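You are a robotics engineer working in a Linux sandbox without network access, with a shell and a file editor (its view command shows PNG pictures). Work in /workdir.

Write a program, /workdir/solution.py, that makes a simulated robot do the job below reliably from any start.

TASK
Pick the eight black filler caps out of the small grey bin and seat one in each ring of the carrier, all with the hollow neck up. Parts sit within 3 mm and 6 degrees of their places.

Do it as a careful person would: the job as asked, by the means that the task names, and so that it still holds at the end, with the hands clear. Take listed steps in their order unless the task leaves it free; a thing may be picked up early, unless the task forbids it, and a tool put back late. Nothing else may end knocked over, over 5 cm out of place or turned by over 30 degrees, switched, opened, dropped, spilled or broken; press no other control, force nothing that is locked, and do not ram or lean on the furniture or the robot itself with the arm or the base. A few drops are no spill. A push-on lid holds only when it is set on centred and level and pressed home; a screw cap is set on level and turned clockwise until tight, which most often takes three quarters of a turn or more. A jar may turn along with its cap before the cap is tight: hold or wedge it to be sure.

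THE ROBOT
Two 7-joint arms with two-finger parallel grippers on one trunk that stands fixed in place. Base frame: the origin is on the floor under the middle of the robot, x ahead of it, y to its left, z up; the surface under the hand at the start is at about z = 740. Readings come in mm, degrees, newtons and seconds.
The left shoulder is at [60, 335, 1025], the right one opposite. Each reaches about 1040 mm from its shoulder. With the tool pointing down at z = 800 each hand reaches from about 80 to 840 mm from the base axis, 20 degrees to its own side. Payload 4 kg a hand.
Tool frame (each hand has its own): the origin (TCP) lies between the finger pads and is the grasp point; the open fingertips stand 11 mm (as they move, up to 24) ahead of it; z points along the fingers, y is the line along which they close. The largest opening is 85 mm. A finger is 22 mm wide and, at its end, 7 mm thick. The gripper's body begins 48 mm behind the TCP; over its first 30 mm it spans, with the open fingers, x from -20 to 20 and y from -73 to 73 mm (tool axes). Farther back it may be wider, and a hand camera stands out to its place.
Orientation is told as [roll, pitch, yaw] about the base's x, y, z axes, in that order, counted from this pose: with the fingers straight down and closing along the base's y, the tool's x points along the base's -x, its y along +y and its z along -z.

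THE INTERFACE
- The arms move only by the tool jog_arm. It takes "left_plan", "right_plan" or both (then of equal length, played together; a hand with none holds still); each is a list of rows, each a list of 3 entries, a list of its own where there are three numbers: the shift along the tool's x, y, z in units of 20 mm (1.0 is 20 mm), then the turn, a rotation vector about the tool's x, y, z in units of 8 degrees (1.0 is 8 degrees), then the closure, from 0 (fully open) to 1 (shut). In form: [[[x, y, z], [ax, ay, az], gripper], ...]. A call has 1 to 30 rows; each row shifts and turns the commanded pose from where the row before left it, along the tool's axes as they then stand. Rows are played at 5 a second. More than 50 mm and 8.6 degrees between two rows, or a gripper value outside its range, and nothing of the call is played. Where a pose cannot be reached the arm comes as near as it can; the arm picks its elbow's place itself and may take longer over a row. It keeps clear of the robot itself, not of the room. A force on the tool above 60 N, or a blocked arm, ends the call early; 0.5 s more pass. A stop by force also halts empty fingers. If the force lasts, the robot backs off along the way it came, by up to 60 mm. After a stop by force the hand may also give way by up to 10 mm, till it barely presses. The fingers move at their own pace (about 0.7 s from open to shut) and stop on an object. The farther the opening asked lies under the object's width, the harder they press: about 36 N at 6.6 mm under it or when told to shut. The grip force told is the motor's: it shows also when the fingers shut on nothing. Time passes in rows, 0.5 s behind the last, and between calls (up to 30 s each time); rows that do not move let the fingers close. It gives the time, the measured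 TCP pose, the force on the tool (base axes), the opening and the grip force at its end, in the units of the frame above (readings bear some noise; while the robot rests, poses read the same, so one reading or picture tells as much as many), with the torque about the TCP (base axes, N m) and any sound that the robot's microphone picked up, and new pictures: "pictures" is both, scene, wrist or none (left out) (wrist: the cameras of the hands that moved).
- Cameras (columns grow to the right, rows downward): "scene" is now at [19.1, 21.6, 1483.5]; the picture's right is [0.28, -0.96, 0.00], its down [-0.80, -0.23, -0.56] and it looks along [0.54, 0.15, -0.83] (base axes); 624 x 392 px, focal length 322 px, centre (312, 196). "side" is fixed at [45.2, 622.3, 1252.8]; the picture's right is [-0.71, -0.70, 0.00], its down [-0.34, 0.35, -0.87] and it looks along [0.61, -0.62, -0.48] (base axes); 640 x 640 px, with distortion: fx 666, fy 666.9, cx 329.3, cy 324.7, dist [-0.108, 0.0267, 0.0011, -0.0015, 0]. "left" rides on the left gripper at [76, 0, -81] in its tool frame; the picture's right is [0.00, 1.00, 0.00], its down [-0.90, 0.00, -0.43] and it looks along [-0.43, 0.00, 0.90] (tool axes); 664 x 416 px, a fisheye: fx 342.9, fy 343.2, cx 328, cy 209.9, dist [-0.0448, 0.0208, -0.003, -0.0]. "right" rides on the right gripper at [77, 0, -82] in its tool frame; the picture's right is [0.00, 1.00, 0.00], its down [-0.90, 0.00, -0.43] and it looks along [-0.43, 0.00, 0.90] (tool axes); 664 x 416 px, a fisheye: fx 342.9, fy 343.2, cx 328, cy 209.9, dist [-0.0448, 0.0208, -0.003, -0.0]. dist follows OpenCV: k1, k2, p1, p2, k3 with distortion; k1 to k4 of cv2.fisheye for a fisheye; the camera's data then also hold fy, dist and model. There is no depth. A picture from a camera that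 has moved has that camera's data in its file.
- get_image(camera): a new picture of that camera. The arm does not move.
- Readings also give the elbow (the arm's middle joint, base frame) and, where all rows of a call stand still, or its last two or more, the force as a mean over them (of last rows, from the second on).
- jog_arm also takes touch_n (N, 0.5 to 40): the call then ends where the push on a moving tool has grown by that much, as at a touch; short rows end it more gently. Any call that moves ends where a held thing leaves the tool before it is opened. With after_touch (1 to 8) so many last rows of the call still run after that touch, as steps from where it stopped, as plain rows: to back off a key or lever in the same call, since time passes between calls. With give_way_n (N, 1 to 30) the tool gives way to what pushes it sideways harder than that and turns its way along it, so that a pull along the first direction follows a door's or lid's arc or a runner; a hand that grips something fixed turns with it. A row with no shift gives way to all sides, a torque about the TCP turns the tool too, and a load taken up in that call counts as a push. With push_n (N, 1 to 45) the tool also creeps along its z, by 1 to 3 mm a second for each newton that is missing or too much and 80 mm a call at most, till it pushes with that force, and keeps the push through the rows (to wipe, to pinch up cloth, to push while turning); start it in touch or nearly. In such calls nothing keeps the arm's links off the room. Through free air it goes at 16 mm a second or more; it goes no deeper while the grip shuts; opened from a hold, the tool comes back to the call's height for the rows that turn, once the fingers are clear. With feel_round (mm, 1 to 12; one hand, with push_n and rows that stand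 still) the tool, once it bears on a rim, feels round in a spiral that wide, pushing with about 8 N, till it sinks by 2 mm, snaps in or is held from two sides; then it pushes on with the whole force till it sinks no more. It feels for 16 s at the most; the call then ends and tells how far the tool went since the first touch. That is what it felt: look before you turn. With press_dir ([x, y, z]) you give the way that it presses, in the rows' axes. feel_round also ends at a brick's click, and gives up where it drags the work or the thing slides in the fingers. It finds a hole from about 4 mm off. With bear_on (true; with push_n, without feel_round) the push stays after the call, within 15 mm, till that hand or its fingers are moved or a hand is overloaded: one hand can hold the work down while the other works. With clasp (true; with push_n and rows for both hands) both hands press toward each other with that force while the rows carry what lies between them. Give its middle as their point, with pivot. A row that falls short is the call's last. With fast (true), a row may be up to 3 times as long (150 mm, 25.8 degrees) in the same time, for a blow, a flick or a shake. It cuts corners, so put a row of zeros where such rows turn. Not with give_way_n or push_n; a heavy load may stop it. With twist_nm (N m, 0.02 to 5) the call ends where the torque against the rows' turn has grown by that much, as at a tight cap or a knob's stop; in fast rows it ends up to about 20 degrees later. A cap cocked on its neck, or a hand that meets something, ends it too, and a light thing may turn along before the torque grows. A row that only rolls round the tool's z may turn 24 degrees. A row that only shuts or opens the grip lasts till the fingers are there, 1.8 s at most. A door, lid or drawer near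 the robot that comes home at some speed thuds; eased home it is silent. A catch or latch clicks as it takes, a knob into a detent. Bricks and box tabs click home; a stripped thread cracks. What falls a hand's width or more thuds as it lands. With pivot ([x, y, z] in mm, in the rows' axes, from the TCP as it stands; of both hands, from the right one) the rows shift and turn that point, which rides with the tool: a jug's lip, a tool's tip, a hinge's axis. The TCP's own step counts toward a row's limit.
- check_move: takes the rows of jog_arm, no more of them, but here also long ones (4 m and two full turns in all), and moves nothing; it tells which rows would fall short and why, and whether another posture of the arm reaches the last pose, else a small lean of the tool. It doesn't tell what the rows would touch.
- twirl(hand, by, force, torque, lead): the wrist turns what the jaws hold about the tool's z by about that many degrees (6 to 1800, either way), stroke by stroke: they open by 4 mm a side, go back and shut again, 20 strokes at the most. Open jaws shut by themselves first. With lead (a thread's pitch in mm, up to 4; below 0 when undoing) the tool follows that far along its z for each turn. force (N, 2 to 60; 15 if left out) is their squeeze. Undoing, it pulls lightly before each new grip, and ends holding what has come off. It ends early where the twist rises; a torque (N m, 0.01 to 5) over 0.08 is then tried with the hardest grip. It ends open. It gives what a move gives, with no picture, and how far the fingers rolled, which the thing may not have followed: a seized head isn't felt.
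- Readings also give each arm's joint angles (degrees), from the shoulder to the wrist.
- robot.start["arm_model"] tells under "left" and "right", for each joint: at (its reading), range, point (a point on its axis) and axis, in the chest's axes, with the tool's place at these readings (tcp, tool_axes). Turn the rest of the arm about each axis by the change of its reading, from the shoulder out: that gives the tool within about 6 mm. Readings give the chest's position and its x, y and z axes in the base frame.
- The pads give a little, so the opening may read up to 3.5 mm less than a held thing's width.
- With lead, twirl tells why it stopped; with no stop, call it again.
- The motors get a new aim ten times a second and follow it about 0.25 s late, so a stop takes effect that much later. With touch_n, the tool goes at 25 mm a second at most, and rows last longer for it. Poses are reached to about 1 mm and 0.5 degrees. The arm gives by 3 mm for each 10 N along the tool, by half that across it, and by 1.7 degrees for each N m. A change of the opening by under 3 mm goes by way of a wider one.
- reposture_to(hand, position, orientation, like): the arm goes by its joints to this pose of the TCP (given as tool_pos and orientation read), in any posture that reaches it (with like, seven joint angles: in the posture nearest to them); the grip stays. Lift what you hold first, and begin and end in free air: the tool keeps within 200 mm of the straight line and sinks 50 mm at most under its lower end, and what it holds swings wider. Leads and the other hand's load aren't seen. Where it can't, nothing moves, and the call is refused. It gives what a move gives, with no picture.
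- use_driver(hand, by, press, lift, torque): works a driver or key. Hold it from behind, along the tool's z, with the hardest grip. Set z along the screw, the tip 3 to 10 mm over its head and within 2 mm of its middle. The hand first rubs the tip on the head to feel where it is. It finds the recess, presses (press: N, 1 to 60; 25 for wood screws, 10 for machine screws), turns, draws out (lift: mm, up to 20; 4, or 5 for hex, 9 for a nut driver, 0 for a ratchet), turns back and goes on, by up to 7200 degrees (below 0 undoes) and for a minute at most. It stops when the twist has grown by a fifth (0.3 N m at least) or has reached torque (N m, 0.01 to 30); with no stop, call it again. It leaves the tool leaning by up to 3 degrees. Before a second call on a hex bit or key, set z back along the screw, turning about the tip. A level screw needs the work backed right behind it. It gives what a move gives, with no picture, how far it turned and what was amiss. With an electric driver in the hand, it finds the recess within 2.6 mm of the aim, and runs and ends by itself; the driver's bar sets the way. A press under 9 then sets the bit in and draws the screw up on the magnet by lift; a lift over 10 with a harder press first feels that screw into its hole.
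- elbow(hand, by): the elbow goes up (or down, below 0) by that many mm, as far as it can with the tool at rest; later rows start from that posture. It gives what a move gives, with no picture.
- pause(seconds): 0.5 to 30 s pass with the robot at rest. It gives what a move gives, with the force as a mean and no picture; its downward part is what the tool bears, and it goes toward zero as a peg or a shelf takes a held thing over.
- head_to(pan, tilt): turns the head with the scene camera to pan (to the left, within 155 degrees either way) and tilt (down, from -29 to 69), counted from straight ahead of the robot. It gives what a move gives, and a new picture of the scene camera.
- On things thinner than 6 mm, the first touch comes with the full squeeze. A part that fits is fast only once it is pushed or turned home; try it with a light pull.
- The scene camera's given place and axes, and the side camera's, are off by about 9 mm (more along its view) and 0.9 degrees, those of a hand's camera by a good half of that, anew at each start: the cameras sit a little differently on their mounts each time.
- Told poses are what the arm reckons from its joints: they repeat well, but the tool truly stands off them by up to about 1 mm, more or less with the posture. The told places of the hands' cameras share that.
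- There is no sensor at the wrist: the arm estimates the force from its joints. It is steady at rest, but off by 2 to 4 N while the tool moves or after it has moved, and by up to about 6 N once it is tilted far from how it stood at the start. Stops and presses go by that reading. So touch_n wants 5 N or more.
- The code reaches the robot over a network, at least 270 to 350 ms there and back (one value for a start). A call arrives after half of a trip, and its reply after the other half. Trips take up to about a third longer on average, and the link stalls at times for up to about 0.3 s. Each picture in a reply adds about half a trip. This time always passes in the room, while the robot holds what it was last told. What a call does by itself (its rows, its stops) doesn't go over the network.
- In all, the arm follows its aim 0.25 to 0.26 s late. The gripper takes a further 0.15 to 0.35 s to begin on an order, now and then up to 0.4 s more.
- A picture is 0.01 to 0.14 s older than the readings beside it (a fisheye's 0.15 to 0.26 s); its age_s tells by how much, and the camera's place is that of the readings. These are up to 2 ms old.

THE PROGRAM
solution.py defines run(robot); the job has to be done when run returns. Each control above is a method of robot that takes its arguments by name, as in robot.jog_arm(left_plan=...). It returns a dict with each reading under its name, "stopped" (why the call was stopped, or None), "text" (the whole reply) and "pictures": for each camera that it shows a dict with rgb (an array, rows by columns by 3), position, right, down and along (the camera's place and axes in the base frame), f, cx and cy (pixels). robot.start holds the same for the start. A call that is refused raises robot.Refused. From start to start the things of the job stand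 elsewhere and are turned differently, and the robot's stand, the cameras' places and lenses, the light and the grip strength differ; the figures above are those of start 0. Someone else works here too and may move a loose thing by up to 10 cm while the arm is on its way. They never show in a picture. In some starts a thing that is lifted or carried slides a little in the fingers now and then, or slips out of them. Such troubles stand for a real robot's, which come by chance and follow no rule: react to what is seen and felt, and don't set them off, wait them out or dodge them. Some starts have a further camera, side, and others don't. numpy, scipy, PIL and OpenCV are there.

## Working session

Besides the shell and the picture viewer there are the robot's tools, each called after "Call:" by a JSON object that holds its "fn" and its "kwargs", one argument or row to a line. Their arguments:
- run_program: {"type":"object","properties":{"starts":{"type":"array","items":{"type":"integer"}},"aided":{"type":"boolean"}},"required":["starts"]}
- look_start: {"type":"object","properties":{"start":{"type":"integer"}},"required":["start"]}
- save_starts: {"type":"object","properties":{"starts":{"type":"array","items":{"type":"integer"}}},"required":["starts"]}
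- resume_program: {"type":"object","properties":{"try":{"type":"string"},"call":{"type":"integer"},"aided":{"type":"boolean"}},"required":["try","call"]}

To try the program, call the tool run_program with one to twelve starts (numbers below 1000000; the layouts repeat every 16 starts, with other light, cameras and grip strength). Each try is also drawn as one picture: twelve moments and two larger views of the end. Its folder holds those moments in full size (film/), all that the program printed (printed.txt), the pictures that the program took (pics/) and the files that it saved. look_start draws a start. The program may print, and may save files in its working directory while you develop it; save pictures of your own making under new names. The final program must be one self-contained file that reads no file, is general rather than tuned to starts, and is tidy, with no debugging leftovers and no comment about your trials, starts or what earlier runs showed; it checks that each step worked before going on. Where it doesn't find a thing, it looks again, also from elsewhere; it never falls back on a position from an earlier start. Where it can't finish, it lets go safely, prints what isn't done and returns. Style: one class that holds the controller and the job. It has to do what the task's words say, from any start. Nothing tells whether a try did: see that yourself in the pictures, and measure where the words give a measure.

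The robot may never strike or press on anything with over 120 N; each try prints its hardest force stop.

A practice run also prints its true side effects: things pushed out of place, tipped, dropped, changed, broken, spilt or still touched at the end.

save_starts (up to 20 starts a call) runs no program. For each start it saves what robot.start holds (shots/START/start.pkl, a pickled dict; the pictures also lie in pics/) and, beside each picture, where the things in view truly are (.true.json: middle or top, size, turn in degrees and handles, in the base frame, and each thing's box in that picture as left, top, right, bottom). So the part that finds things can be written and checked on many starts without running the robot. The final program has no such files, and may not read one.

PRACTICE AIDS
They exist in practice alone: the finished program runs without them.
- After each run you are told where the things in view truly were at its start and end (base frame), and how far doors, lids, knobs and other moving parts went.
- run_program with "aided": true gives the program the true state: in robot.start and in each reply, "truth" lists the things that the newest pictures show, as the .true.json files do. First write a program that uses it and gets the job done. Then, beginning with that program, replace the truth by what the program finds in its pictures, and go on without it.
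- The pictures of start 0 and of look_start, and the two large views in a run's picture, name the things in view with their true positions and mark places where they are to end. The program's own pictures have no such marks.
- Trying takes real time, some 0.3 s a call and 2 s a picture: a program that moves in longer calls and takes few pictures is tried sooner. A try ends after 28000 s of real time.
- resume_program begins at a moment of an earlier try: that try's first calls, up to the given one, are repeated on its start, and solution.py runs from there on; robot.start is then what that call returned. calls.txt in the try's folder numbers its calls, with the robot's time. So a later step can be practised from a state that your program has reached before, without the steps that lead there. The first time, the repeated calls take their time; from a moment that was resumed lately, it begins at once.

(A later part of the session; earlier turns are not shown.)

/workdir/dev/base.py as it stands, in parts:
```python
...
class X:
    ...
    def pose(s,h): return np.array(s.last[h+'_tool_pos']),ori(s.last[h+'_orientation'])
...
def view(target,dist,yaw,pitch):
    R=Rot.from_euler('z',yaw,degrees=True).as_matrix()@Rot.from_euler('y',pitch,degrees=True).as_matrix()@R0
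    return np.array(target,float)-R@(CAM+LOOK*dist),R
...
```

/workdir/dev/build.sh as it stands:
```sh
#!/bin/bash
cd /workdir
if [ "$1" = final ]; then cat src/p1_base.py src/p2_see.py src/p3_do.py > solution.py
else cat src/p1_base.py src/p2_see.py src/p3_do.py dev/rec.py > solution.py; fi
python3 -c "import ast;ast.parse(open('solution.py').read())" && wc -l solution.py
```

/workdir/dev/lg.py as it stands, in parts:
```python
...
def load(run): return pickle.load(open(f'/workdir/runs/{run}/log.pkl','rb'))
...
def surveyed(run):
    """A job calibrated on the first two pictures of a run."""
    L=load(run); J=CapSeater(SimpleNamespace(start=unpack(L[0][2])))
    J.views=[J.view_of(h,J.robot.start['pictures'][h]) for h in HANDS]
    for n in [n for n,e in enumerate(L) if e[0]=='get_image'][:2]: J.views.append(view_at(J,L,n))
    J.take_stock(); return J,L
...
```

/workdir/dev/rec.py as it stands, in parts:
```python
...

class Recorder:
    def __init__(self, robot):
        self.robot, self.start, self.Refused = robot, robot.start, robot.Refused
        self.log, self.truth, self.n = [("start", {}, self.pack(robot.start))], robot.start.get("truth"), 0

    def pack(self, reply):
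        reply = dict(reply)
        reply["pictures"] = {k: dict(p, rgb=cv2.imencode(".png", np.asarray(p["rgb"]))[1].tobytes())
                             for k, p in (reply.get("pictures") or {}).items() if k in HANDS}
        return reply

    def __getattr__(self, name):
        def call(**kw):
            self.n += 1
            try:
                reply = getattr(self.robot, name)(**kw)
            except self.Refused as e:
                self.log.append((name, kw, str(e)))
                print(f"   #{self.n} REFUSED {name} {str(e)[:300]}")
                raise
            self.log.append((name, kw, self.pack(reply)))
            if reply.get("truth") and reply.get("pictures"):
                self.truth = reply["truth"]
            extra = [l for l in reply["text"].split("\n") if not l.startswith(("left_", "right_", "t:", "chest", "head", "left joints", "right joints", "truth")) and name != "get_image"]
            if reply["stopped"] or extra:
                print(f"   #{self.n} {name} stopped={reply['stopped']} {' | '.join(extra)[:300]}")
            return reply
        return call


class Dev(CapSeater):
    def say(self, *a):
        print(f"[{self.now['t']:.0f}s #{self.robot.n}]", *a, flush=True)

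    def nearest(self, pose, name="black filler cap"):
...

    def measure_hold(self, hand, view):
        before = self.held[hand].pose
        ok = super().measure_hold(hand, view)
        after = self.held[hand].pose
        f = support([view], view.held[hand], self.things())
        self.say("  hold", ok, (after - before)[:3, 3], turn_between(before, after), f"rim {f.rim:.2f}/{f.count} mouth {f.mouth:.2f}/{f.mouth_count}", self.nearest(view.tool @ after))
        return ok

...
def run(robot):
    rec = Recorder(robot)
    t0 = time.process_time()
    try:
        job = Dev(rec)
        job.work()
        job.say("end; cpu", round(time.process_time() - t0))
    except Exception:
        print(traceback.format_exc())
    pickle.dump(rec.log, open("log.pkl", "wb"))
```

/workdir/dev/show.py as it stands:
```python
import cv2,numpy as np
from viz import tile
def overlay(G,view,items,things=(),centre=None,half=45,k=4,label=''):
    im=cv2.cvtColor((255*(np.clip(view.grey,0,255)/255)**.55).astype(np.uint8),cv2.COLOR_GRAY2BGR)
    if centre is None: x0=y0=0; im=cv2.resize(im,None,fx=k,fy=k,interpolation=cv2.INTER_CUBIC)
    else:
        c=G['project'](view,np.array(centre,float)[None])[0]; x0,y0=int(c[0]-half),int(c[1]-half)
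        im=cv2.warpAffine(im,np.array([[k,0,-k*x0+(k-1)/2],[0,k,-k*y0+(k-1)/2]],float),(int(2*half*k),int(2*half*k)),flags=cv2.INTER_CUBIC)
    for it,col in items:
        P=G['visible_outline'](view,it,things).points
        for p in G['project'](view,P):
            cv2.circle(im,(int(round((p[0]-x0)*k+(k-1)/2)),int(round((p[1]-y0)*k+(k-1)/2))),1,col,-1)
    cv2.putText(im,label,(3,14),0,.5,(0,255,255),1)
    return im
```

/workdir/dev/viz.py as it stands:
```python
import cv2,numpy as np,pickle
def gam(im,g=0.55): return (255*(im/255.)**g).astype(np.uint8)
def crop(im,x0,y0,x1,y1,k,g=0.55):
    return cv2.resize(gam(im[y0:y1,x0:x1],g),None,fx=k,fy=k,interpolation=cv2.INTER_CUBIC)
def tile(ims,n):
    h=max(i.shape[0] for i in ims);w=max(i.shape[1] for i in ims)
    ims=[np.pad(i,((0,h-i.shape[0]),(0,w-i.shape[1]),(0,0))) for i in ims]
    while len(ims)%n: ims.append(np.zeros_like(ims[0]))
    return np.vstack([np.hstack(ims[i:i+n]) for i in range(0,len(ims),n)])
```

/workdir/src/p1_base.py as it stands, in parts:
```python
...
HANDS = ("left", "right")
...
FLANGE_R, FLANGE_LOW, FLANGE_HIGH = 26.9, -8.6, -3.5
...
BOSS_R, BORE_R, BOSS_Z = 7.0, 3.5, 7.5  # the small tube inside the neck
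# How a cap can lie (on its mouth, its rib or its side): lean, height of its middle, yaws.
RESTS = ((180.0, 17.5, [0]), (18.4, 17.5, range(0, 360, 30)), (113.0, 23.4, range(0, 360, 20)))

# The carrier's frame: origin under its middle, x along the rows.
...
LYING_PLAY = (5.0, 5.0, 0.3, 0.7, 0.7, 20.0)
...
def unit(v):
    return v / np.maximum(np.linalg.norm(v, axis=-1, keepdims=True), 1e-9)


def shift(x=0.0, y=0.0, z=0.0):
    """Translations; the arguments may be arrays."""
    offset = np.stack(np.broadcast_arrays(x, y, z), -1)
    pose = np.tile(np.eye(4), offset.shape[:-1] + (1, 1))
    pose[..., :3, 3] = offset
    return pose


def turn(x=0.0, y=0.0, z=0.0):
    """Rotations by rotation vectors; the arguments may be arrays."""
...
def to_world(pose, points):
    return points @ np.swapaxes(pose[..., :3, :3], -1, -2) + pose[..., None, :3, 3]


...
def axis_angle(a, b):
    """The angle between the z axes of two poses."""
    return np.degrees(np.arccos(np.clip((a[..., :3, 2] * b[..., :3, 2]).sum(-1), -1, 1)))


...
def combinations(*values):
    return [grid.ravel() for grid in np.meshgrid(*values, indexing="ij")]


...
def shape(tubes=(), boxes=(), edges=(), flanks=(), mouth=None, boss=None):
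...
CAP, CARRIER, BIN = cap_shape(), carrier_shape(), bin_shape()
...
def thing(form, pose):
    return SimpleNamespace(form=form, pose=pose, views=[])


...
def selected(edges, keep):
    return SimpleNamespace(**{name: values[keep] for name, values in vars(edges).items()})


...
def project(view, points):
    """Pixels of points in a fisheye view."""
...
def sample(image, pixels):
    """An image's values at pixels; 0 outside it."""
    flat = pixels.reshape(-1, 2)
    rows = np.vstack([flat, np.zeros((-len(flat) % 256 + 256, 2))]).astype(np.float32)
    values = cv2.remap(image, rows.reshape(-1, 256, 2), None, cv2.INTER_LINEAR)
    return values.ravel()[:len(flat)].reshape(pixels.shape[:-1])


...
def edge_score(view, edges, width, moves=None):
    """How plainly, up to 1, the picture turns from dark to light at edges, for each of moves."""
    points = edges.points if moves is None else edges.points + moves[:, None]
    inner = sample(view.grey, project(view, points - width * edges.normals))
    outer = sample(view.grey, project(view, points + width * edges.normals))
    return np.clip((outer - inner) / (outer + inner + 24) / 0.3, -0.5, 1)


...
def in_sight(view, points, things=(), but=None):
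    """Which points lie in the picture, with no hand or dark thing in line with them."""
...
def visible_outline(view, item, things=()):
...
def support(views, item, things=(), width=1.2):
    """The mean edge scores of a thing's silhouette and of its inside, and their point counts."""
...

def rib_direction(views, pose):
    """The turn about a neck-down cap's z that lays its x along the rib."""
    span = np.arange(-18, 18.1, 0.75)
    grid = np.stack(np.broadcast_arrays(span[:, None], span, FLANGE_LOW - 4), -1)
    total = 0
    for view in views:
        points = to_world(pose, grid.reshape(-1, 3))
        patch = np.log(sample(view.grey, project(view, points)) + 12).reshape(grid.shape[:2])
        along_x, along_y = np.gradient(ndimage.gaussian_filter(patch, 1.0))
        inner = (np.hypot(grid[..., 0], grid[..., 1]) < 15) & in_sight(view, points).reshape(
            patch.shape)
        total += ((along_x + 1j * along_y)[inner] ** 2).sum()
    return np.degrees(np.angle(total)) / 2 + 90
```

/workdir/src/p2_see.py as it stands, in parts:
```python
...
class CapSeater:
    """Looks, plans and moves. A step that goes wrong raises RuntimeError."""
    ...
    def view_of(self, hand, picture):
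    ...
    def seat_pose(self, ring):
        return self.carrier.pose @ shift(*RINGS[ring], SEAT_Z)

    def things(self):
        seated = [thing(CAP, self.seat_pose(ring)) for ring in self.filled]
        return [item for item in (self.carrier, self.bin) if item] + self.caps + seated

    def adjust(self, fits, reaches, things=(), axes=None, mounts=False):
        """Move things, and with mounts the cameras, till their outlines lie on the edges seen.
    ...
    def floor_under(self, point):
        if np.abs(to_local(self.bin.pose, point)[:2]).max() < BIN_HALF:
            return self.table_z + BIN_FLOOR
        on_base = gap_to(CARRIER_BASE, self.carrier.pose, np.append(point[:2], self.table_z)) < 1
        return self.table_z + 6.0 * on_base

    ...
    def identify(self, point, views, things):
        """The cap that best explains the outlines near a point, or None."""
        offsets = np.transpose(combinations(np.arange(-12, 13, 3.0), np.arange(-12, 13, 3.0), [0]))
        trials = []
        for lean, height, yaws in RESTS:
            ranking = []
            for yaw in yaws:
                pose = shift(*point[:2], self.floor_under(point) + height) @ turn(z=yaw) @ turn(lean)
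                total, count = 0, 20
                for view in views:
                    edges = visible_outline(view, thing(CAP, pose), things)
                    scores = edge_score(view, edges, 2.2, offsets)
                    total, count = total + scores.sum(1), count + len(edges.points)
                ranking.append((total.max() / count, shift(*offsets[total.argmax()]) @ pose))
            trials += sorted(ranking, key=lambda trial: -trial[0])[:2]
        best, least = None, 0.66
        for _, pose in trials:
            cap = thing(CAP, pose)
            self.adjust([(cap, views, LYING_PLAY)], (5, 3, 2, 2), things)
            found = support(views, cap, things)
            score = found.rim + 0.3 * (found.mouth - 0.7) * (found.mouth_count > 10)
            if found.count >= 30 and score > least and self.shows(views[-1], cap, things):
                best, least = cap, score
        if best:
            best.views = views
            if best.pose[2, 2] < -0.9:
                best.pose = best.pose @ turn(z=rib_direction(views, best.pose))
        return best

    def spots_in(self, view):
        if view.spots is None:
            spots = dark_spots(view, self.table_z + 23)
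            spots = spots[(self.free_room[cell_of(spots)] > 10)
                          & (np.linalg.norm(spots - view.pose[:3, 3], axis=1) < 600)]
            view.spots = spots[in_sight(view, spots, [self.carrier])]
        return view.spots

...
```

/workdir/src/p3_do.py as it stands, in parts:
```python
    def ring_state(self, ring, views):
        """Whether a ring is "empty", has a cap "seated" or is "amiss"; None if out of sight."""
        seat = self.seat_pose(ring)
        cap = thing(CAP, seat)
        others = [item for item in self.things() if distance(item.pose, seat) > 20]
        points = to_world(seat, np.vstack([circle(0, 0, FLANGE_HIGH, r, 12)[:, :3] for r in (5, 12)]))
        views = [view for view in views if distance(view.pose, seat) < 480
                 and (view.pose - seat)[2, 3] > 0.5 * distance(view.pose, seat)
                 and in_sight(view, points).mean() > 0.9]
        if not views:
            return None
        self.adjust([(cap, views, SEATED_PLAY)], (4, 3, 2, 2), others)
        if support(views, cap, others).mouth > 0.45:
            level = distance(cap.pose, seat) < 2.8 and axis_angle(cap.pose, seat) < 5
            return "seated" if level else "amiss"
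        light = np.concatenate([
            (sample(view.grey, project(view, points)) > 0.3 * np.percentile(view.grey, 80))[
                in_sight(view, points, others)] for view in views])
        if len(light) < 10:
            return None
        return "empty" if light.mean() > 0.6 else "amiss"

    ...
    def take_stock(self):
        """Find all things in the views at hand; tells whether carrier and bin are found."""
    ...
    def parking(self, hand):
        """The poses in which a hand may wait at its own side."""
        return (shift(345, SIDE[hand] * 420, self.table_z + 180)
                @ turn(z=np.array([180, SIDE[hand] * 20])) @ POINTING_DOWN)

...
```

```bash
cd /workdir && sed -i 's/np.array(\[180, SIDE\[hand\] \* 20\])/np.array([180, 0])/' src/p3_do.py && cat > dev/t_see.py <<'E'
exec(open('/workdir/dev/lg.py').read())
ims=[]
def job(run):
    if run.startswith('006'):
        L=load(run); J=CapSeater(SimpleNamespace(start=L[0]))
        for i in (0,2):
            J.now=L[i]
            for h in HANDS: J.views.append(J.view_of(h,L[i]['pictures'][h]))
        J.take_stock(); return J,L[0]['truth']+L[2]['truth']
    J,L=surveyed(run); return J,L[0][2]['truth']+sum([e[2]['truth'] for e in L if e[0]=='get_image'][:2],[])
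for run in sys.argv[1:]:
    t0=time.time(); J,T=job(run); tc={tuple(t['centre']):t for t in T if 'cap' in t['name']}; out=[]; used=set()
    for c in J.caps:
        k=min(tc,key=lambda k:np.linalg.norm(k-c.pose[:3,3])); e=np.linalg.norm(k-c.pose[:3,3]); dt=180-axis_angle(c.pose,shift())-tc[k]['tilt']
        if e<4 and abs(dt)<6: used.add(k); out.append(f'{e:.1f}')
        else:
            f=support(c.views,c,J.things()); out.append(f'BAD{c.pose[:3,3]} lean{axis_angle(c.pose,shift()):.0f} nv{len(c.views)} rim{f.rim:.2f}/{f.count} m{f.mouth:.2f}/{f.mouth_count}')
            ims.append(show.overlay(G,c.views[-1],[(c,(0,0,255))],J.things(),c.pose[:3,3],45,3,run))
    for r in J.filled:
        for v in J.views[-2:]: ims.append(show.overlay(G,v,[(thing(CAP,J.seat_pose(r)),(0,0,255))],[],J.seat_pose(r)[:3,3],45,3,run+' ring'))
    print(run,len(J.caps),'filled',J.filled,' '.join(out),'missing',[k for k in tc if k not in used],f't{time.time()-t0:.1f}')
if ims: cv2.imwrite('/workdir/v/a.png',tile(ims[:24],6))
E
python3 dev/t_see.py $(ls runs | grep -E '^00[67]') | cut -c1-260
```

```text
006_start1 10 filled {4} 1.1 0.7 0.8 0.9 0.8 1.2 BAD[236.2 434.2 762.5] lean113 nv1 rim0.72/49 m0.00/0 1.5 1.2 BAD[547.5  35.5 767.6] lean113 nv1 rim0.77/38 m0.00/0 missing [] t8.1
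006_start12 8 filled set() 1.3 1.0 1.0 1.7 1.1 1.0 1.0 BAD[ 700.5 -259.   761.5] lean180 nv1 rim0.87/80 m0.00/0 missing [(706.0, -258.0, 762.0)] t8.8
006_start13 9 filled set() 1.6 1.7 1.1 1.0 1.3 1.2 BAD[851.5 -26.8 762.4] lean113 nv1 rim0.68/41 m0.00/0 1.2 1.7 missing [] t5.8
006_start14 8 filled set() 0.8 0.4 1.1 0.8 0.5 0.7 0.8 0.8 missing [] t6.4
006_start15 8 filled set() 1.9 1.8 1.4 1.7 1.2 1.2 1.0 BAD[ 700.9 -159.5  761.6] lean180 nv1 rim0.93/81 m0.00/0 missing [(706.0, -158.0, 762.0)] t6.7
006_start19 8 filled set() 0.7 0.3 1.5 1.0 0.6 0.6 0.9 0.7 missing [] t6.8
006_start2 8 filled set() 1.0 1.0 0.9 1.2 0.9 0.9 1.1 1.0 missing [] t6.3
006_start26 7 filled set() 1.0 0.5 0.8 0.8 1.2 0.7 0.6 missing [(706.0, -108.0, 762.0)] t8.0
006_start5 8 filled set() 0.6 0.6 0.8 1.1 0.7 1.2 1.0 0.9 missing [] t8.9
006_start6 9 filled set() 0.9 1.2 1.0 1.3 1.0 1.0 0.5 0.9 BAD[497.9 -17.5 762.5] lean113 nv1 rim0.68/37 m0.00/0 missing [] t8.2
006_start7 8 filled set() 1.7 1.6 1.6 2.0 2.2 1.9 1.7 2.5 missing [] t6.1
006_start9 8 filled set() 1.7 1.6 1.3 1.8 1.7 BAD[ 700.6 -261.   766.9] lean113 nv1 rim0.68/81 m0.00/0 1.2 1.6 missing [(706.0, -258.0, 762.0)] t7.8
007_start0 8 filled set() 0.5 0.8 1.1 1.5 0.8 0.9 0.1 0.7 missing [] t7.9
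007_start1 8 filled set() 0.7 0.5 0.8 0.8 0.6 1.5 0.8 1.0 missing [] t6.3
007_start6 9 filled set() 0.2 1.4 1.0 1.3 0.3 0.8 BAD[ 470.2 -190.9  767.8] lean113 nv1 rim0.55/27 m0.00/0 0.6 1.2 missing [] t7.3
007_start9 8 filled set() 0.8 0.5 0.4 0.3 1.2 0.9 1.5 0.9 missing [] t8.7
```

View /workdir/v/a.png

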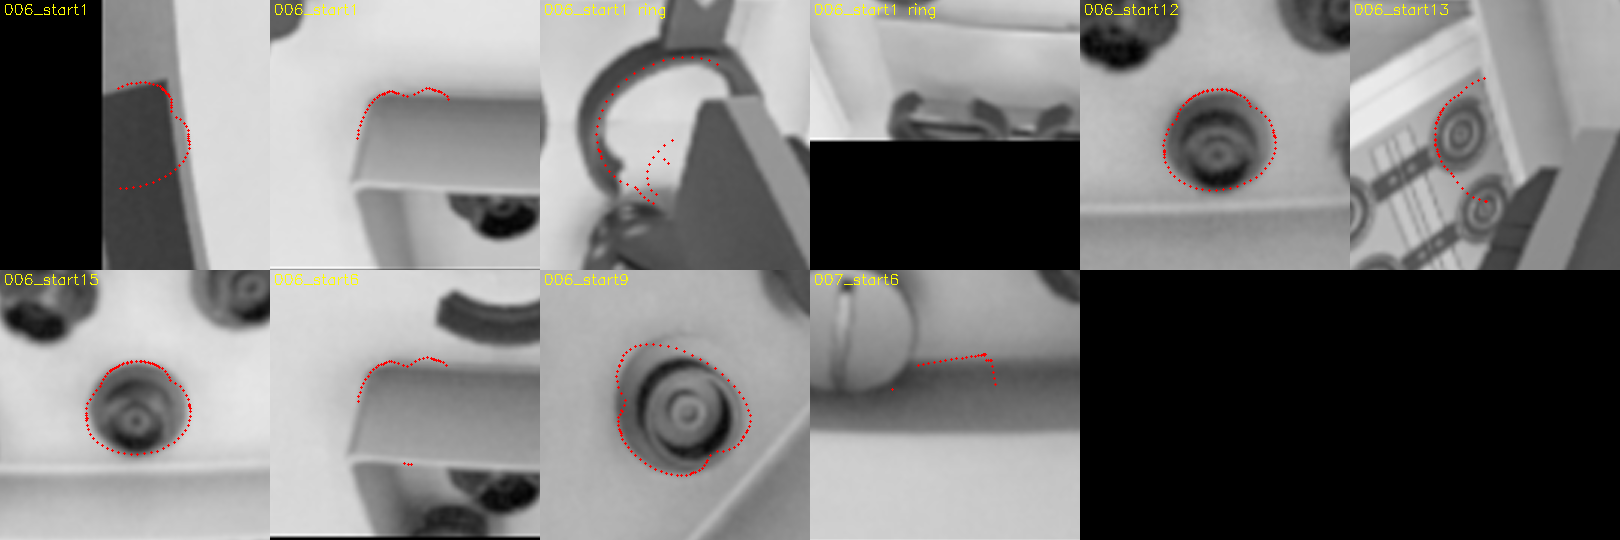

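```bash
cd /workdir && cat > dev/t_face.py <<'E'
exec(open('/workdir/dev/t_see.py').read().split('for run in sys.argv')[0])
def grain(view,edges):
    """cos 2phi of the gradient against the normals"""
    t=unit(np.cross(edges.normals,edges.points-view.pose[:3,3])); num=den=0
    for k in (-1.2,0,1.2):
        P=edges.points+k*edges.normals
        f=lambda d: np.log(sample(view.grey,project(view,P+d))+12)-np.log(sample(view.grey,project(view,P-d))+12)
        a,b=f(edges.normals)**2,f(t)**2; num=num+a-b; den=den+a+b
    return (num/(den+0.02)).mean()
def coher(view,pose):
    span = np.arange(-18, 18.1, 0.75)
    grid = np.stack(np.broadcast_arrays(span[:, None], span, FLANGE_LOW - 4), -1)
    points = to_world(pose, grid.reshape(-1, 3))
    patch = np.log(sample(view.grey, project(view, points)) + 12).reshape(grid.shape[:2])
    ax, ay = np.gradient(ndimage.gaussian_filter(patch, 1.0))
    inner = (np.hypot(grid[..., 0], grid[..., 1]) < 15) & in_sight(view, points).reshape(patch.shape)
    g=(ax+1j*ay)[inner]; return abs((g**2).sum())/((abs(g)**2).sum()+1e-9)
rows=[]
for run in sys.argv[1:]:
    J,T=job(run); tc={tuple(t['centre']):t for t in T if 'cap' in t['name']}
    for v in J.views:
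        for s in J.spots_in(v):
            k=min(tc,key=lambda k:np.linalg.norm(k-s))
            truth='none' if np.linalg.norm(k-s)>20 else 'up' if tc[k]['tilt']>90 else 'down'
            things=[i for i in J.things() if np.linalg.norm(i.pose[:3,3]-s)>33]; feats=[]
            offsets = np.transpose(combinations(np.arange(-12, 13, 3.0), np.arange(-12, 13, 3.0), [0]))
            for lean,height,yaws in RESTS:
                rk=[]
                for yaw in yaws:
                    pose = shift(*s[:2], J.floor_under(s) + height) @ turn(z=yaw) @ turn(lean)
                    e=visible_outline(v,thing(CAP,pose),things); tot=edge_score(v,e,2.2,offsets).sum(1)
                    rk.append((tot.max()/(len(e.points)+20),shift(*offsets[tot.argmax()])@pose))
                best=None
                for _,pose in sorted(rk,key=lambda t:-t[0])[:2]:
                    c=thing(CAP,pose); J.adjust([(c,[v],LYING_PLAY)],(5,3,2,2),things); f=support([v],c,things)
                    e=visible_outline(v,c,things)
                    g=grain(v,selected(e,e.inside)) if e.inside.sum()>10 else np.nan
                    ft=(f.rim,f.count,f.mouth,f.mouth_count,g,coher(v,c.pose))
                    if best is None or ft[0]+.3*ft[2]>best[0]+.3*best[2]: best=ft
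                feats.append(best)
            rows.append((run,truth,np.array(feats,float),s))
pickle.dump(rows,open('/workdir/dev/face_%s.pkl'%sys.argv[1],'wb'))
E
R=($(ls runs | grep -E '^00[67]')); python3 dev/t_face.py ${R[@]:0:8} & python3 dev/t_face.py ${R[@]:8}; wait
python3 - <<'E'
import pickle,glob,numpy as np
np.set_printoptions(precision=2,suppress=True,linewidth=200)
rows=sum([pickle.load(open(f,'rb')) for f in glob.glob('/workdir/dev/face_*.pkl')],[])
for tr in ('up','down','none'):
    F=np.array([r[2] for r in rows if r[1]==tr]); print(tr,len(F))
    for h,name in enumerate(('down','up','side')):
        G=F[F[:,h,1]>=30,h]
        print('  hyp',name,len(G),' '.join(f'{n}{np.nanpercentile(G[:,i],(0,5,50,95,100))}' for i,n in enumerate(('rim','n','mouth','m','grain','coh')) if n in ('rim','mouth','grain','coh') and np.isfinite(G[:,i]).any() and G[:,i].any()))
E
```

```text
up 201
  hyp down 200 rim[0.51 0.67 0.8  0.94 0.98] coh[0.05 0.15 0.3  0.49 0.59]
  hyp up 201 rim[0.54 0.92 1.   1.   1.  ] mouth[0.   0.61 0.89 0.99 1.  ] grain[0.13 0.57 0.82 0.91 0.93] coh[0.03 0.06 0.27 0.58 0.99]
  hyp side 200 rim[0.48 0.7  0.89 0.99 1.  ] mouth[0.   0.   0.   0.   0.76] grain[0.26 0.27 0.4  0.49 0.51] coh[0.08 0.21 0.52 0.78 0.87]
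down 104
  hyp down 103 rim[0.57 0.8  0.97 1.   1.  ] coh[0.31 0.57 0.91 0.97 0.99]
  hyp up 104 rim[0.37 0.6  0.84 0.97 0.99] mouth[0.02 0.06 0.31 0.56 0.67] grain[-0.13  0.    0.19  0.5   0.56] coh[0.07 0.24 0.68 0.97 0.99]
  hyp side 104 rim[0.53 0.64 0.88 0.97 1.  ] mouth[0.   0.   0.   0.67 0.76] grain[0.05 0.18 0.48 0.62 0.64] coh[0.17 0.33 0.85 0.97 0.99]
none 223
  hyp down 166 rim[0.02 0.05 0.21 0.74 1.  ] coh[0.13 0.3  0.93 0.99 0.99]
  hyp up 156 rim[-0.08  0.02  0.24  0.92  1.  ] mouth[-0.05  0.04  0.26  0.83  0.98] grain[-0.13 -0.02  0.14  0.59  0.86] coh[0.03 0.14 0.95 1.   1.  ]
  hyp side 188 rim[0.06 0.19 0.4  0.83 1.  ] mouth[-0.    0.    0.    0.45  0.65] grain[-0.1  -0.06  0.22  0.41  0.63] coh[0.08 0.2  0.85 1.   1.  ]
```

```bash
cd /workdir && python3 - <<'E'
import pickle,glob,numpy as np,collections
np.set_printoptions(precision=2,suppress=True,linewidth=200)
rows=sum([pickle.load(open(f,'rb')) for f in glob.glob('/workdir/dev/face_*.pkl')],[])
def rule(F,w,side,th,mix):
    s=F[:,0]*F[:,1]/(F[:,1]+8)
    face=np.nan_to_num(F[:,4],nan=0.7)*(1-mix)+mix*np.where(F[:,3]>10,F[:,2],0.7); face[0]=F[0,5]*0.9
    s=s+w*(face-0.7); s[2]-=side; s[F[:,1]<30]=0
    return (('down','up','side')[s.argmax()] if s.max()>th else 'none'),s
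for w,side,th,mix in [(.3,.05,.66,0),(.3,.1,.66,0),(.5,.1,.66,0),(.5,.1,.7,0),(.5,.15,.66,0),(.5,.1,.66,.5),(.4,.12,.66,0)]:
    c=collections.Counter((r[1],rule(r[2],w,side,th,mix)[0]) for r in rows); print(w,side,th,mix,sorted(c.items()))
for r in rows:
    k,s=rule(r[2],.5,.1,.66,0)
    if k!=r[1]: print(r[0],r[1],'->',k,r[3].round(),s,r[2][s.argmax()])
E
```

```text
0.3 0.05 0.66 0 [(('down', 'down'), 98), (('down', 'none'), 4), (('down', 'side'), 2), (('none', 'down'), 1), (('none', 'none'), 202), (('none', 'side'), 5), (('none', 'up'), 15), (('up', 'none'), 4), (('up', 'side'), 3), (('up', 'up'), 194)]
0.3 0.1 0.66 0 [(('down', 'down'), 98), (('down', 'none'), 4), (('down', 'side'), 2), (('none', 'down'), 1), (('none', 'none'), 205), (('none', 'side'), 2), (('none', 'up'), 15), (('up', 'none'), 4), (('up', 'side'), 1), (('up', 'up'), 196)]
0.5 0.1 0.66 0 [(('down', 'down'), 98), (('down', 'none'), 4), (('down', 'side'), 2), (('none', 'down'), 2), (('none', 'none'), 206), (('none', 'side'), 1), (('none', 'up'), 14), (('up', 'none'), 6), (('up', 'side'), 2), (('up', 'up'), 193)]
0.5 0.1 0.7 0 [(('down', 'down'), 98), (('down', 'none'), 5), (('down', 'side'), 1), (('none', 'down'), 2), (('none', 'none'), 210), (('none', 'side'), 1), (('none', 'up'), 10), (('up', 'none'), 7), (('up', 'side'), 1), (('up', 'up'), 193)]
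0.5 0.15 0.66 0 [(('down', 'down'), 98), (('down', 'none'), 5), (('down', 'side'), 1), (('none', 'down'), 2), (('none', 'none'), 207), (('none', 'up'), 14), (('up', 'none'), 6), (('up', 'side'), 1), (('up', 'up'), 194)]
0.5 0.1 0.66 0.5 [(('down', 'down'), 98), (('down', 'none'), 4), (('down', 'side'), 2), (('none', 'down'), 2), (('none', 'none'), 208), (('none', 'side'), 2), (('none', 'up'), 11), (('up', 'none'), 6), (('up', 'side'), 1), (('up', 'up'), 194)]
0.4 0.12 0.66 0 [(('down', 'down'), 98), (('down', 'none'), 4), (('down', 'side'), 2), (('none', 'down'), 2), (('none', 'none'), 206), (('none', 'side'), 1), (('none', 'up'), 14), (('up', 'none'), 6), (('up', 'side'), 1), (('up', 'up'), 194)]
006_start12 up -> side [ 704. -261.  762.] [0.58 0.66 0.67] [ 0.84 86.    0.    0.     nan  0.83]
006_start12 none -> down [ 407. -195.  762.] [0.73 0.58 0.72] [ 0.75 66.    0.    0.     nan  0.91]
006_start14 none -> up [ 620. -288.  763.] [0.36 0.9  0.62] [ 0.98 86.    0.97 32.    0.72  0.21]
006_start14 none -> up [ 530. -330.  763.] [0.38 0.85 0.59] [ 0.92 87.    0.97 32.    0.7   0.3 ]
006_start14 down -> none [ 587. -444.  763.] [0.44 0.07 0.38] [ 0.59 72.    0.    0.     nan  0.58]
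006_start15 none -> up [ 530. -228.  762.] [0.38 0.82 0.61] [ 0.89 86.    0.    0.     nan  0.38]
006_start15 none -> up [ 695. -138.  762.] [0.57 0.86 0.74] [ 0.98 82.    0.83 43.    0.63  0.03]
006_start19 none -> up [ 695. -138.  762.] [0.6  0.99 0.72] [ 1.   82.    0.92 39.    0.86  0.08]
006_start2 down -> side [ 476. -255.  762.] [0.66 0.56 0.76] [ 0.94 81.    0.    0.     nan  0.43]
006_start26 none -> up [ 620. -138.  763.] [0.45 0.85 0.65] [ 0.94 86.    0.92 32.    0.68  0.47]
006_start26 none -> up [ 530. -177.  763.] [0.47 0.69 0.68] [ 0.94 77.    0.27 56.    0.37  0.36]
006_start26 none -> side [413. -12. 763.] [0.66 0.37 0.7 ] [ 1.   61.    0.56 41.    0.54  0.86]
006_start26 down -> none [ 614. -291.  763.] [0.43 0.08 0.4 ] [ 0.57 71.    0.    0.     nan  0.6 ]
006_start5 none -> up [ 620. -189.  763.] [0.47 0.75 0.64] [ 0.91 86.    0.83 32.    0.53  0.55]
006_start5 up -> none [ 704. -159.  763.] [0.23 0.4  0.5 ] [ 0.66 82.    0.    0.     nan  0.31]
006_start6 none -> up [ 620. -189.  762.] [0.39 0.79 0.59] [ 0.91 87.    0.88 32.    0.62  0.46]
006_start6 none -> up [ 530. -228.  762.] [0.44 0.67 0.59] [ 0.92 79.    0.26 54.    0.37  0.43]
006_start6 up -> none [ 704. -159.  762.] [0.43 0.48 0.53] [ 0.69 81.    0.    0.     nan  0.77]
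006_start6 none -> up [617. -84. 762.] [0.   0.68 0.4 ] [ 0.82 38.    0.    0.     nan  0.77]
006_start6 down -> none [ 494. -156.  762.] [0.65 0.24 0.43] [ 0.69 66.    0.    0.     nan  0.86]
006_start7 down -> none [ 491. -117.  761.] [0.64 0.32 0.48] [ 0.75 58.    0.    0.     nan  0.74]
006_start9 up -> none [ 707. -261.  761.] [0.33 0.4  0.51] [ 0.67 81.    0.    0.     nan  0.78]
007_start1 none -> up [743. -90. 762.] [0.58 0.97 0.72] [ 1.   83.    0.98 36.    0.82  0.14]
007_start1 none -> down [503. 108. 762.] [0.95 0.44 0.62] [ 1.   52.    0.    0.     nan  0.96]
007_start6 none -> up [ 620. -189.  762.] [0.39 0.78 0.62] [ 0.9  87.    0.88 32.    0.61  0.47]
007_start6 none -> up [ 530. -228.  762.] [0.45 0.69 0.59] [ 0.92 79.    0.28 55.    0.41  0.42]
007_start6 up -> none [ 704. -159.  762.] [0.43 0.48 0.54] [ 0.7  81.    0.    0.     nan  0.78]
007_start6 up -> none [ 539. -231.  762.] [0.49 0.58 0.63] [ 0.79 88.    0.    0.     nan  0.87]
007_start6 up -> none [ 704. -159.  762.] [0.38 0.6  0.56] [ 1.   64.    0.21 58.    0.13  0.09]
007_start9 up -> side [ 629. -288.  763.] [0.61 0.58 0.72] [ 0.9  79.    0.    0.     nan  0.41]
007_start9 down -> side [ 527. -462.  763.] [0.   0.46 0.69] [ 0.95 41.    0.    0.     nan  0.77]
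```

```bash
cd /workdir && python3 - <<'E'
def sub(path, old, new, count=1):
    s=open(path).read(); assert s.count(old)>=1,(path,old); open(path,'w').write(s.replace(old,new,count))
P1,P2,P3='src/p1_base.py','src/p2_see.py','src/p3_do.py'
s=open(P1).read()
a=s.index('def rib_direction(')
s=s[:a]+'''def grain(view, points, first, second):
    """The picture's slope at points along two directions, as a complex number, squared."""
    def slope(step):
        ahead, behind = (sample(view.grey, project(view, points + s * step)) for s in (1, -1))
        return np.log((ahead + 12) / (behind + 12))

    return (slope(first) + 1j * slope(second)) ** 2


def rib_seen(views, pose):
    """How plainly, up to 1, a cap's back shows a straight rib, and the rib's turn from its x."""
    x, y = combinations(*[np.arange(-15, 15.1, 0.75)] * 2)
    points = to_world(pose, shift(x, y, FLANGE_LOW - 4)[np.hypot(x, y) < 15, :3, 3])
    slopes = np.concatenate([grain(view, points[in_sight(view, points)], *pose[:3, :2].T)
                             for view in views])
    return (abs(slopes.sum()) / (np.abs(slopes).sum() + 1e-6),
            np.degrees(np.angle(slopes.sum())) / 2 + 90)


def mouth_seen(views, cap):
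    """How plainly, up to 1, a cap's mouth shows circles, be they dark or shining."""
    scores = []
    for view in views:
        edges = visible_outline(view, cap)
        points, normals = edges.points[edges.inside], edges.normals[edges.inside]
        along = unit(np.cross(normals, points - view.pose[:3, 3]))
        slopes = np.array([grain(view, points + aside * normals, normals, along)
                           for aside in (-1.2, 0, 1.2)])
        scores += list(slopes.real.sum(0) / (np.abs(slopes).sum(0) + 0.02))
    return np.sum(scores) / max(len(scores), 20)
'''
open(P1,'w').write(s)
sub(P1,'''# How a cap can lie (on its mouth, its rib or its side): lean, height of its middle, yaws.
RESTS = ((180.0, 17.5, [0]), (18.4, 17.5, range(0, 360, 30)), (113.0, 23.4, range(0, 360, 20)))
''','''# How a cap can lie (on its mouth, its rib or its side): lean, height of its middle, yaws.
RESTS = ((180.0, 17.5, [0]), (18.4, 17.5, range(0, 360, 30)), (113.0, 23.4, range(0, 360, 20)))
''')
sub(P2,'''            found = support(views, cap, things)
            score = found.rim + 0.3 * (found.mouth - 0.7) * (found.mouth_count > 10)
            if found.count''','''            found = support(views, cap, things)
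            if found.mouth_count > 10:
                face = mouth_seen(views, cap)
            else:
                face = 0.9 * rib_seen(views, cap.pose)[0] if cap.pose[2, 2] < -0.9 else 0.7
            score = (found.rim * found.count / (found.count + 8) + 0.5 * (face - 0.7)
                     - 0.12 * (abs(cap.pose[2, 2]) < 0.7))
            if found.count''')
sub(P2,'turn(z=rib_direction(views, best.pose))','turn(z=rib_seen(views, best.pose)[1])')
sub(P3,'''        if support(views, cap, others).mouth > 0.45:
''','''        found = support(views, cap, others)
        if found.mouth_count < 25:
            return None
        if found.mouth > 0.5 or mouth_seen(views, cap) > 0.55:
''')
E
R=($(ls runs | grep -E '^00[67]')); python3 dev/t_see.py ${R[@]:0:8} | cut -c1-260 & python3 dev/t_see.py ${R[@]:8} | cut -c1-260; wait
```

```text
006_start1 8 filled set() 1.1 0.7 0.8 0.9 0.9 1.2 1.5 1.2 missing [] t8.4
006_start12 8 filled set() 1.3 1.0 0.9 1.7 1.1 1.0 0.9 3.4 missing [] t9.4
006_start13 8 filled set() 1.6 1.7 1.1 1.0 1.3 1.2 1.2 1.8 missing [] t6.4
006_start14 8 filled set() 0.8 0.3 1.1 0.8 0.6 0.6 0.8 0.8 missing [] t7.1
006_start15 8 filled set() 2.0 1.8 1.5 1.7 1.2 1.2 1.0 3.5 missing [] t7.3
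006_start19 8 filled set() 0.7 0.4 1.5 1.0 0.6 0.6 0.9 0.7 missing [] t7.6
006_start2 8 filled set() 1.0 1.0 0.9 1.2 0.9 0.9 1.2 1.1 missing [] t7.1
006_start26 7 filled set() 1.0 0.5 0.8 0.8 1.2 0.7 0.6 missing [(706.0, -108.0, 762.0)] t8.6
006_start5 8 filled set() 0.6 0.6 0.9 1.1 0.7 1.2 1.0 0.9 missing [] t9.4
006_start6 8 filled set() 0.9 1.2 1.0 1.3 1.0 1.0 0.5 0.9 missing [] t9.2
006_start7 8 filled set() 1.7 1.6 1.6 1.9 2.2 1.9 1.7 2.5 missing [] t6.5
006_start9 7 filled set() 1.7 1.6 1.2 1.8 1.7 1.2 1.6 missing [(706.0, -258.0, 762.0)] t8.6
007_start0 8 filled set() 0.5 0.8 1.1 1.5 0.8 0.9 0.1 0.7 missing [] t9.4
007_start1 8 filled set() 0.8 0.5 0.8 0.8 0.6 1.5 0.8 1.0 missing [] t7.0
007_start6 8 filled set() 0.2 1.4 1.0 1.4 0.3 0.8 0.6 1.2 missing [] t7.9
007_start9 8 filled set() 0.8 0.5 0.4 0.3 1.3 0.9 1.5 0.9 missing [] t9.3
```

```bash
cd /workdir && python3 - <<'E'
s=open('dev/rec.py').read()
s=s.replace('''    def say(self, *a):
        print(f"[{self.now['t']:.0f}s #{self.robot.n}]", *a, flush=True)
''','''    def say(self, *a):
        print(f"[{self.now['t']:.0f}s #{self.robot.n}]", *a, file=NOTES, flush=True)
''')
s=s.replace('''class Recorder:''','''NOTES = open("notes.txt", "w")
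_print = print


def print(*a, **kw):
    _print(*a, **kw)
    if "file" not in kw:
        _print(*a, file=NOTES, flush=True)


class Recorder:''')
s=s.replace('''        job.say("end; cpu", round(time.process_time() - t0))''','''        print("end: t", job.now["t"], "calls", rec.n, "cpu", round(time.process_time() - t0), "filled", len(job.filled))''')
s=s.replace('''    def measure_hold(self, hand, view):
        before = self.held[hand].pose
''','''    def measure_hold(self, hand, view):
        before = self.held[hand].pose
        self.robot.marks.append((self.robot.n, hand, self.held[hand].grip.width, before, self.mounts[hand], [(i.pose, i.form is CAP) for i in self.things()]))
''')
s=s.replace('''        self.robot, self.start, self.Refused = robot, robot.start, robot.Refused
''','''        self.robot, self.start, self.Refused, self.marks = robot, robot.start, robot.Refused, []
''')
s=s.replace('''    pickle.dump(rec.log, open("log.pkl", "wb"))''','''    pickle.dump(rec.log, open("log.pkl", "wb"))
    pickle.dump(rec.marks, open("marks.pkl", "wb"))''')
open('dev/rec.py','w').write(s)
E
dev/build.sh
```

```text
1515 solution.py
```

Call:
{"fn": "run_program", "kwargs": {
  "starts": [0,1,6,9],
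  "aided": true
}}

```text
start 0: the program ran to its end; ended at 732 s after 327 calls; force stops 0; side effects: none; picture: runs/008_start0/film.png
truly, at the start (base frame, mm): ring carrier middle [588.0, 221.0, 772.0], turned 22.0 degrees; black filler cap middle [588.0, -22.0, 762.0], turned -70.0 degrees; black filler cap middle [593.0, -114.0, 762.0], turned 25.0 degrees; black filler cap middle [584.0, -200.0, 762.0], turned 160.0 degrees; black filler cap middle [671.0, -59.0, 762.0], turned 70.0 degrees; black filler cap middle [679.0, -157.0, 762.0], turned -140.0 degrees; black filler cap middle [791.0, -27.0, 762.0], turned 174.0 degrees; black filler cap middle [756.0, -108.0, 762.0], turned 115.0 degrees; black filler cap middle [758.0, -198.0, 762.0], turned 50.0 degrees; small parts bin middle [672.0, -110.0, 770.0], turned -90.0 degrees
truly, at the end (base frame, mm): ring carrier middle [588.0, 221.0, 772.0], turned 22.0 degrees; black filler cap middle [649.0, 177.0, 803.0], turned -49.0 degrees; black filler cap middle [676.0, 325.0, 803.0], turned 69.0 degrees; black filler cap middle [723.0, 206.0, 803.0], turned -55.0 degrees; black filler cap middle [502.0, 118.0, 803.0], turned 81.0 degrees; black filler cap middle [576.0, 147.0, 803.0], turned -79.0 degrees; black filler cap middle [791.0, -27.0, 762.0], turned 174.0 degrees; black filler cap middle [453.0, 237.0, 803.0], turned 131.0 degrees; black filler cap middle [602.0, 296.0, 803.0], turned -24.0 degrees
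Looking again: the fingers met something on the way to a cap.
Looking again: the carrier or the bin is not where it was.
Looking again: the carrier and the bin are not found.
Looking again: the carrier and the bin are not found.
Looking again: the carrier and the bin are not found.
Not done: 8 rings are not seen to hold a cap.
end: t 732.0 calls 327 cpu 73 filled 0

start 1: the program ran to its end; ended at 735 s after 333 calls; force stops 0; side effects: rc cap8 is still touched; picture: runs/008_start1/film.png
truly, at the start (base frame, mm): ring carrier middle [640.0, 290.0, 772.0], turned 177.0 degrees; black filler cap middle [588.0, -22.0, 762.0], turned -70.0 degrees; black filler cap middle [486.0, 123.0, 757.0], turned -96.0 degrees; black filler cap middle [584.0, -200.0, 762.0], turned 160.0 degrees; black filler cap middle [671.0, -59.0, 762.0], turned 70.0 degrees; black filler cap middle [679.0, -157.0, 762.0], turned -140.0 degrees; black filler cap middle [773.0, 117.0, 757.0], turned -37.0 degrees; black filler cap middle [756.0, -108.0, 762.0], turned 115.0 degrees; black filler cap middle [769.0, -307.0, 757.0], turned -67.0 degrees; small parts bin middle [672.0, -110.0, 770.0], turned -90.0 degrees
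truly, at the end (base frame, mm): ring carrier middle [640.0, 290.0, 772.0], turned 177.0 degrees; black filler cap middle [763.0, 349.0, 803.0], turned -46.0 degrees; black filler cap middle [677.0, 224.0, 803.0], turned 172.0 degrees; black filler cap middle [524.0, 360.0, 803.0], turned -3.0 degrees; black filler cap middle [683.0, 351.0, 803.0], turned 74.0 degrees; black filler cap middle [517.0, 233.0, 803.0], turned -68.0 degrees; black filler cap middle [598.0, 228.0, 803.0], turned -52.0 degrees; black filler cap middle [604.0, 356.0, 803.0], turned 117.0 degrees; black filler cap middle [383.0, -150.0, 1007.0], turned -137.0 degrees; small parts bin middle [672.0, -110.0, 770.0], turned -90.0 degrees
   #93 REFUSED reposture_to it found no way there; nothing moved
Looking again: it found no way there; nothing moved.
   #217 jog_arm stopped=stopped in row 7 (right hand): the force on the tool changed by as much as was asked; the commanded pose now lies on the row's line, as far along as the tool got stopped in row 7 (right hand): the force on the tool changed by as much as was asked; the commanded pose now lies on the row's line, as far along as the tool got
   #237 REFUSED reposture_to it found no way there; nothing moved
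Looking again: it found no way there; nothing moved.
Looking again: the carrier and the bin are not found.
Looking again: the carrier and the bin are not found.
Looking again: the carrier and the bin are not found.
Traceback (most recent call last):
  File "solution.py", line 1510, in run
    job.work()
    ~~~~~~~~^^
  File "solution.py", line 1387, in work
    self.give_up()
    ~~~~~~~~~~~~^^
  File "solution.py", line 1371, in give_up
    action(hand)
    ~~~~~~^^^^^^
  File "solution.py", line 1498, in put_down
    super().put_down(hand)
    ~~~~~~~~~~~~~~~~^^^^^^
  File "solution.py", line 1328, in put_down
    for item in self.things() + [thing(CARRIER_BASE, self.carrier.pose)]:
                                                     ^^^^^^^^^^^^^^^^^
AttributeError: 'NoneType' object has no attribute 'pose'

start 6: the program ran to its end; ended at 859 s after 372 calls; force stops 0; side effects: none; picture: runs/008_start6/film.png
truly, at the start (base frame, mm): ring carrier middle [593.0, 242.0, 772.0], turned 101.0 degrees; black filler cap middle [538.0, -72.0, 762.0], turned -70.0 degrees; black filler cap middle [504.0, -154.0, 762.0], turned -7.0 degrees; black filler cap middle [534.0, -250.0, 762.0], turned 160.0 degrees; black filler cap middle [621.0, -109.0, 762.0], turned 70.0 degrees; black filler cap middle [629.0, -207.0, 762.0], turned -140.0 degrees; black filler cap middle [737.0, -47.0, 762.0], turned 143.0 degrees; black filler cap middle [706.0, -158.0, 762.0], turned 115.0 degrees; black filler cap middle [708.0, -248.0, 762.0], turned 50.0 degrees; small parts bin middle [622.0, -160.0, 770.0], turned -90.0 degrees; leaflet middle [887.0, 50.0, 873.0], turned -90.0 degrees
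truly, at the end (base frame, mm): ring carrier middle [593.0, 242.0, 772.0], turned 101.0 degrees; black filler cap middle [648.0, 293.0, 803.0], turned -17.0 degrees; black filler cap middle [507.0, 347.0, 803.0], turned 80.0 degrees; black filler cap middle [678.0, 136.0, 803.0], turned -77.0 degrees; black filler cap middle [633.0, 372.0, 803.0], turned 79.0 degrees; black filler cap middle [664.0, 214.0, 803.0], turned -66.0 degrees; black filler cap middle [737.0, -47.0, 762.0], turned 143.0 degrees; black filler cap middle [554.0, 112.0, 803.0], turned 159.0 degrees; black filler cap middle [523.0, 269.0, 803.0], turned -86.0 degrees; small parts bin middle [622.0, -160.0, 770.0], turned -90.0 degrees
Looking again: the carrier and the bin are not found.
Looking again: the carrier and the bin are not found.
Looking again: the carrier and the bin are not found.
Looking again: the carrier and the bin are not found.
Looking again: the carrier and the bin are not found.
Not done: 8 rings are not seen to hold a cap.
end: t 859.2 calls 372 cpu 71 filled 0

start 9: the program ran to its end; ended at 729 s after 332 calls; force stops 0; side effects: none; picture: runs/008_start9/film.png
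truly, at the start (base frame, mm): ring carrier middle [585.0, 92.0, 772.0], turned 12.0 degrees; black filler cap middle [538.0, -172.0, 762.0], turned -70.0 degrees; black filler cap middle [517.0, -450.0, 757.0], turned 85.0 degrees; black filler cap middle [534.0, -350.0, 762.0], turned 160.0 degrees; black filler cap middle [621.0, -209.0, 762.0], turned 70.0 degrees; black filler cap middle [629.0, -307.0, 762.0], turned -140.0 degrees; black filler cap middle [710.0, -171.0, 762.0], turned -20.0 degrees; black filler cap middle [706.0, -258.0, 762.0], turned 115.0 degrees; black filler cap middle [872.0, -345.0, 757.0], turned -80.0 degrees; small parts bin middle [622.0, -260.0, 770.0], turned -90.0 degrees
truly, at the end (base frame, mm): ring carrier middle [585.0, 92.0, 772.0], turned 12.0 degrees; black filler cap middle [717.0, 55.0, 803.0], turned -64.0 degrees; black filler cap middle [689.0, 180.0, 803.0], turned -136.0 degrees; black filler cap middle [611.0, 163.0, 803.0], turned -91.0 degrees; black filler cap middle [481.0, 5.0, 803.0], turned 67.0 degrees; black filler cap middle [638.0, 39.0, 803.0], turned -84.0 degrees; black filler cap middle [533.0, 145.0, 808.0], turned 77.0 degrees; black filler cap middle [560.0, 21.0, 803.0], turned 121.0 degrees; black filler cap middle [872.0, -345.0, 757.0], turned -80.0 degrees; small parts bin middle [622.0, -260.0, 770.0], turned -90.0 degrees
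   #199 jog_arm stopped=stopped in row 7 (left hand): the force on the tool changed by as much as was asked; the commanded pose now lies on the row's line, as far along as the tool got stopped in row 7 (left hand): the force on the tool changed by as much as was asked; the commanded pose now lies on the row's line, as far along as the tool got
Looking again: a cap is not seen to sit in its ring.
Looking again: the carrier and the bin are not found.
Looking again: the carrier and the bin are not found.
Looking again: the carrier and the bin are not found.
Looking again: the carrier and the bin are not found.
Not done: 8 rings are not seen to hold a cap.
end: t 728.9 calls 332 cpu 66 filled 0
```

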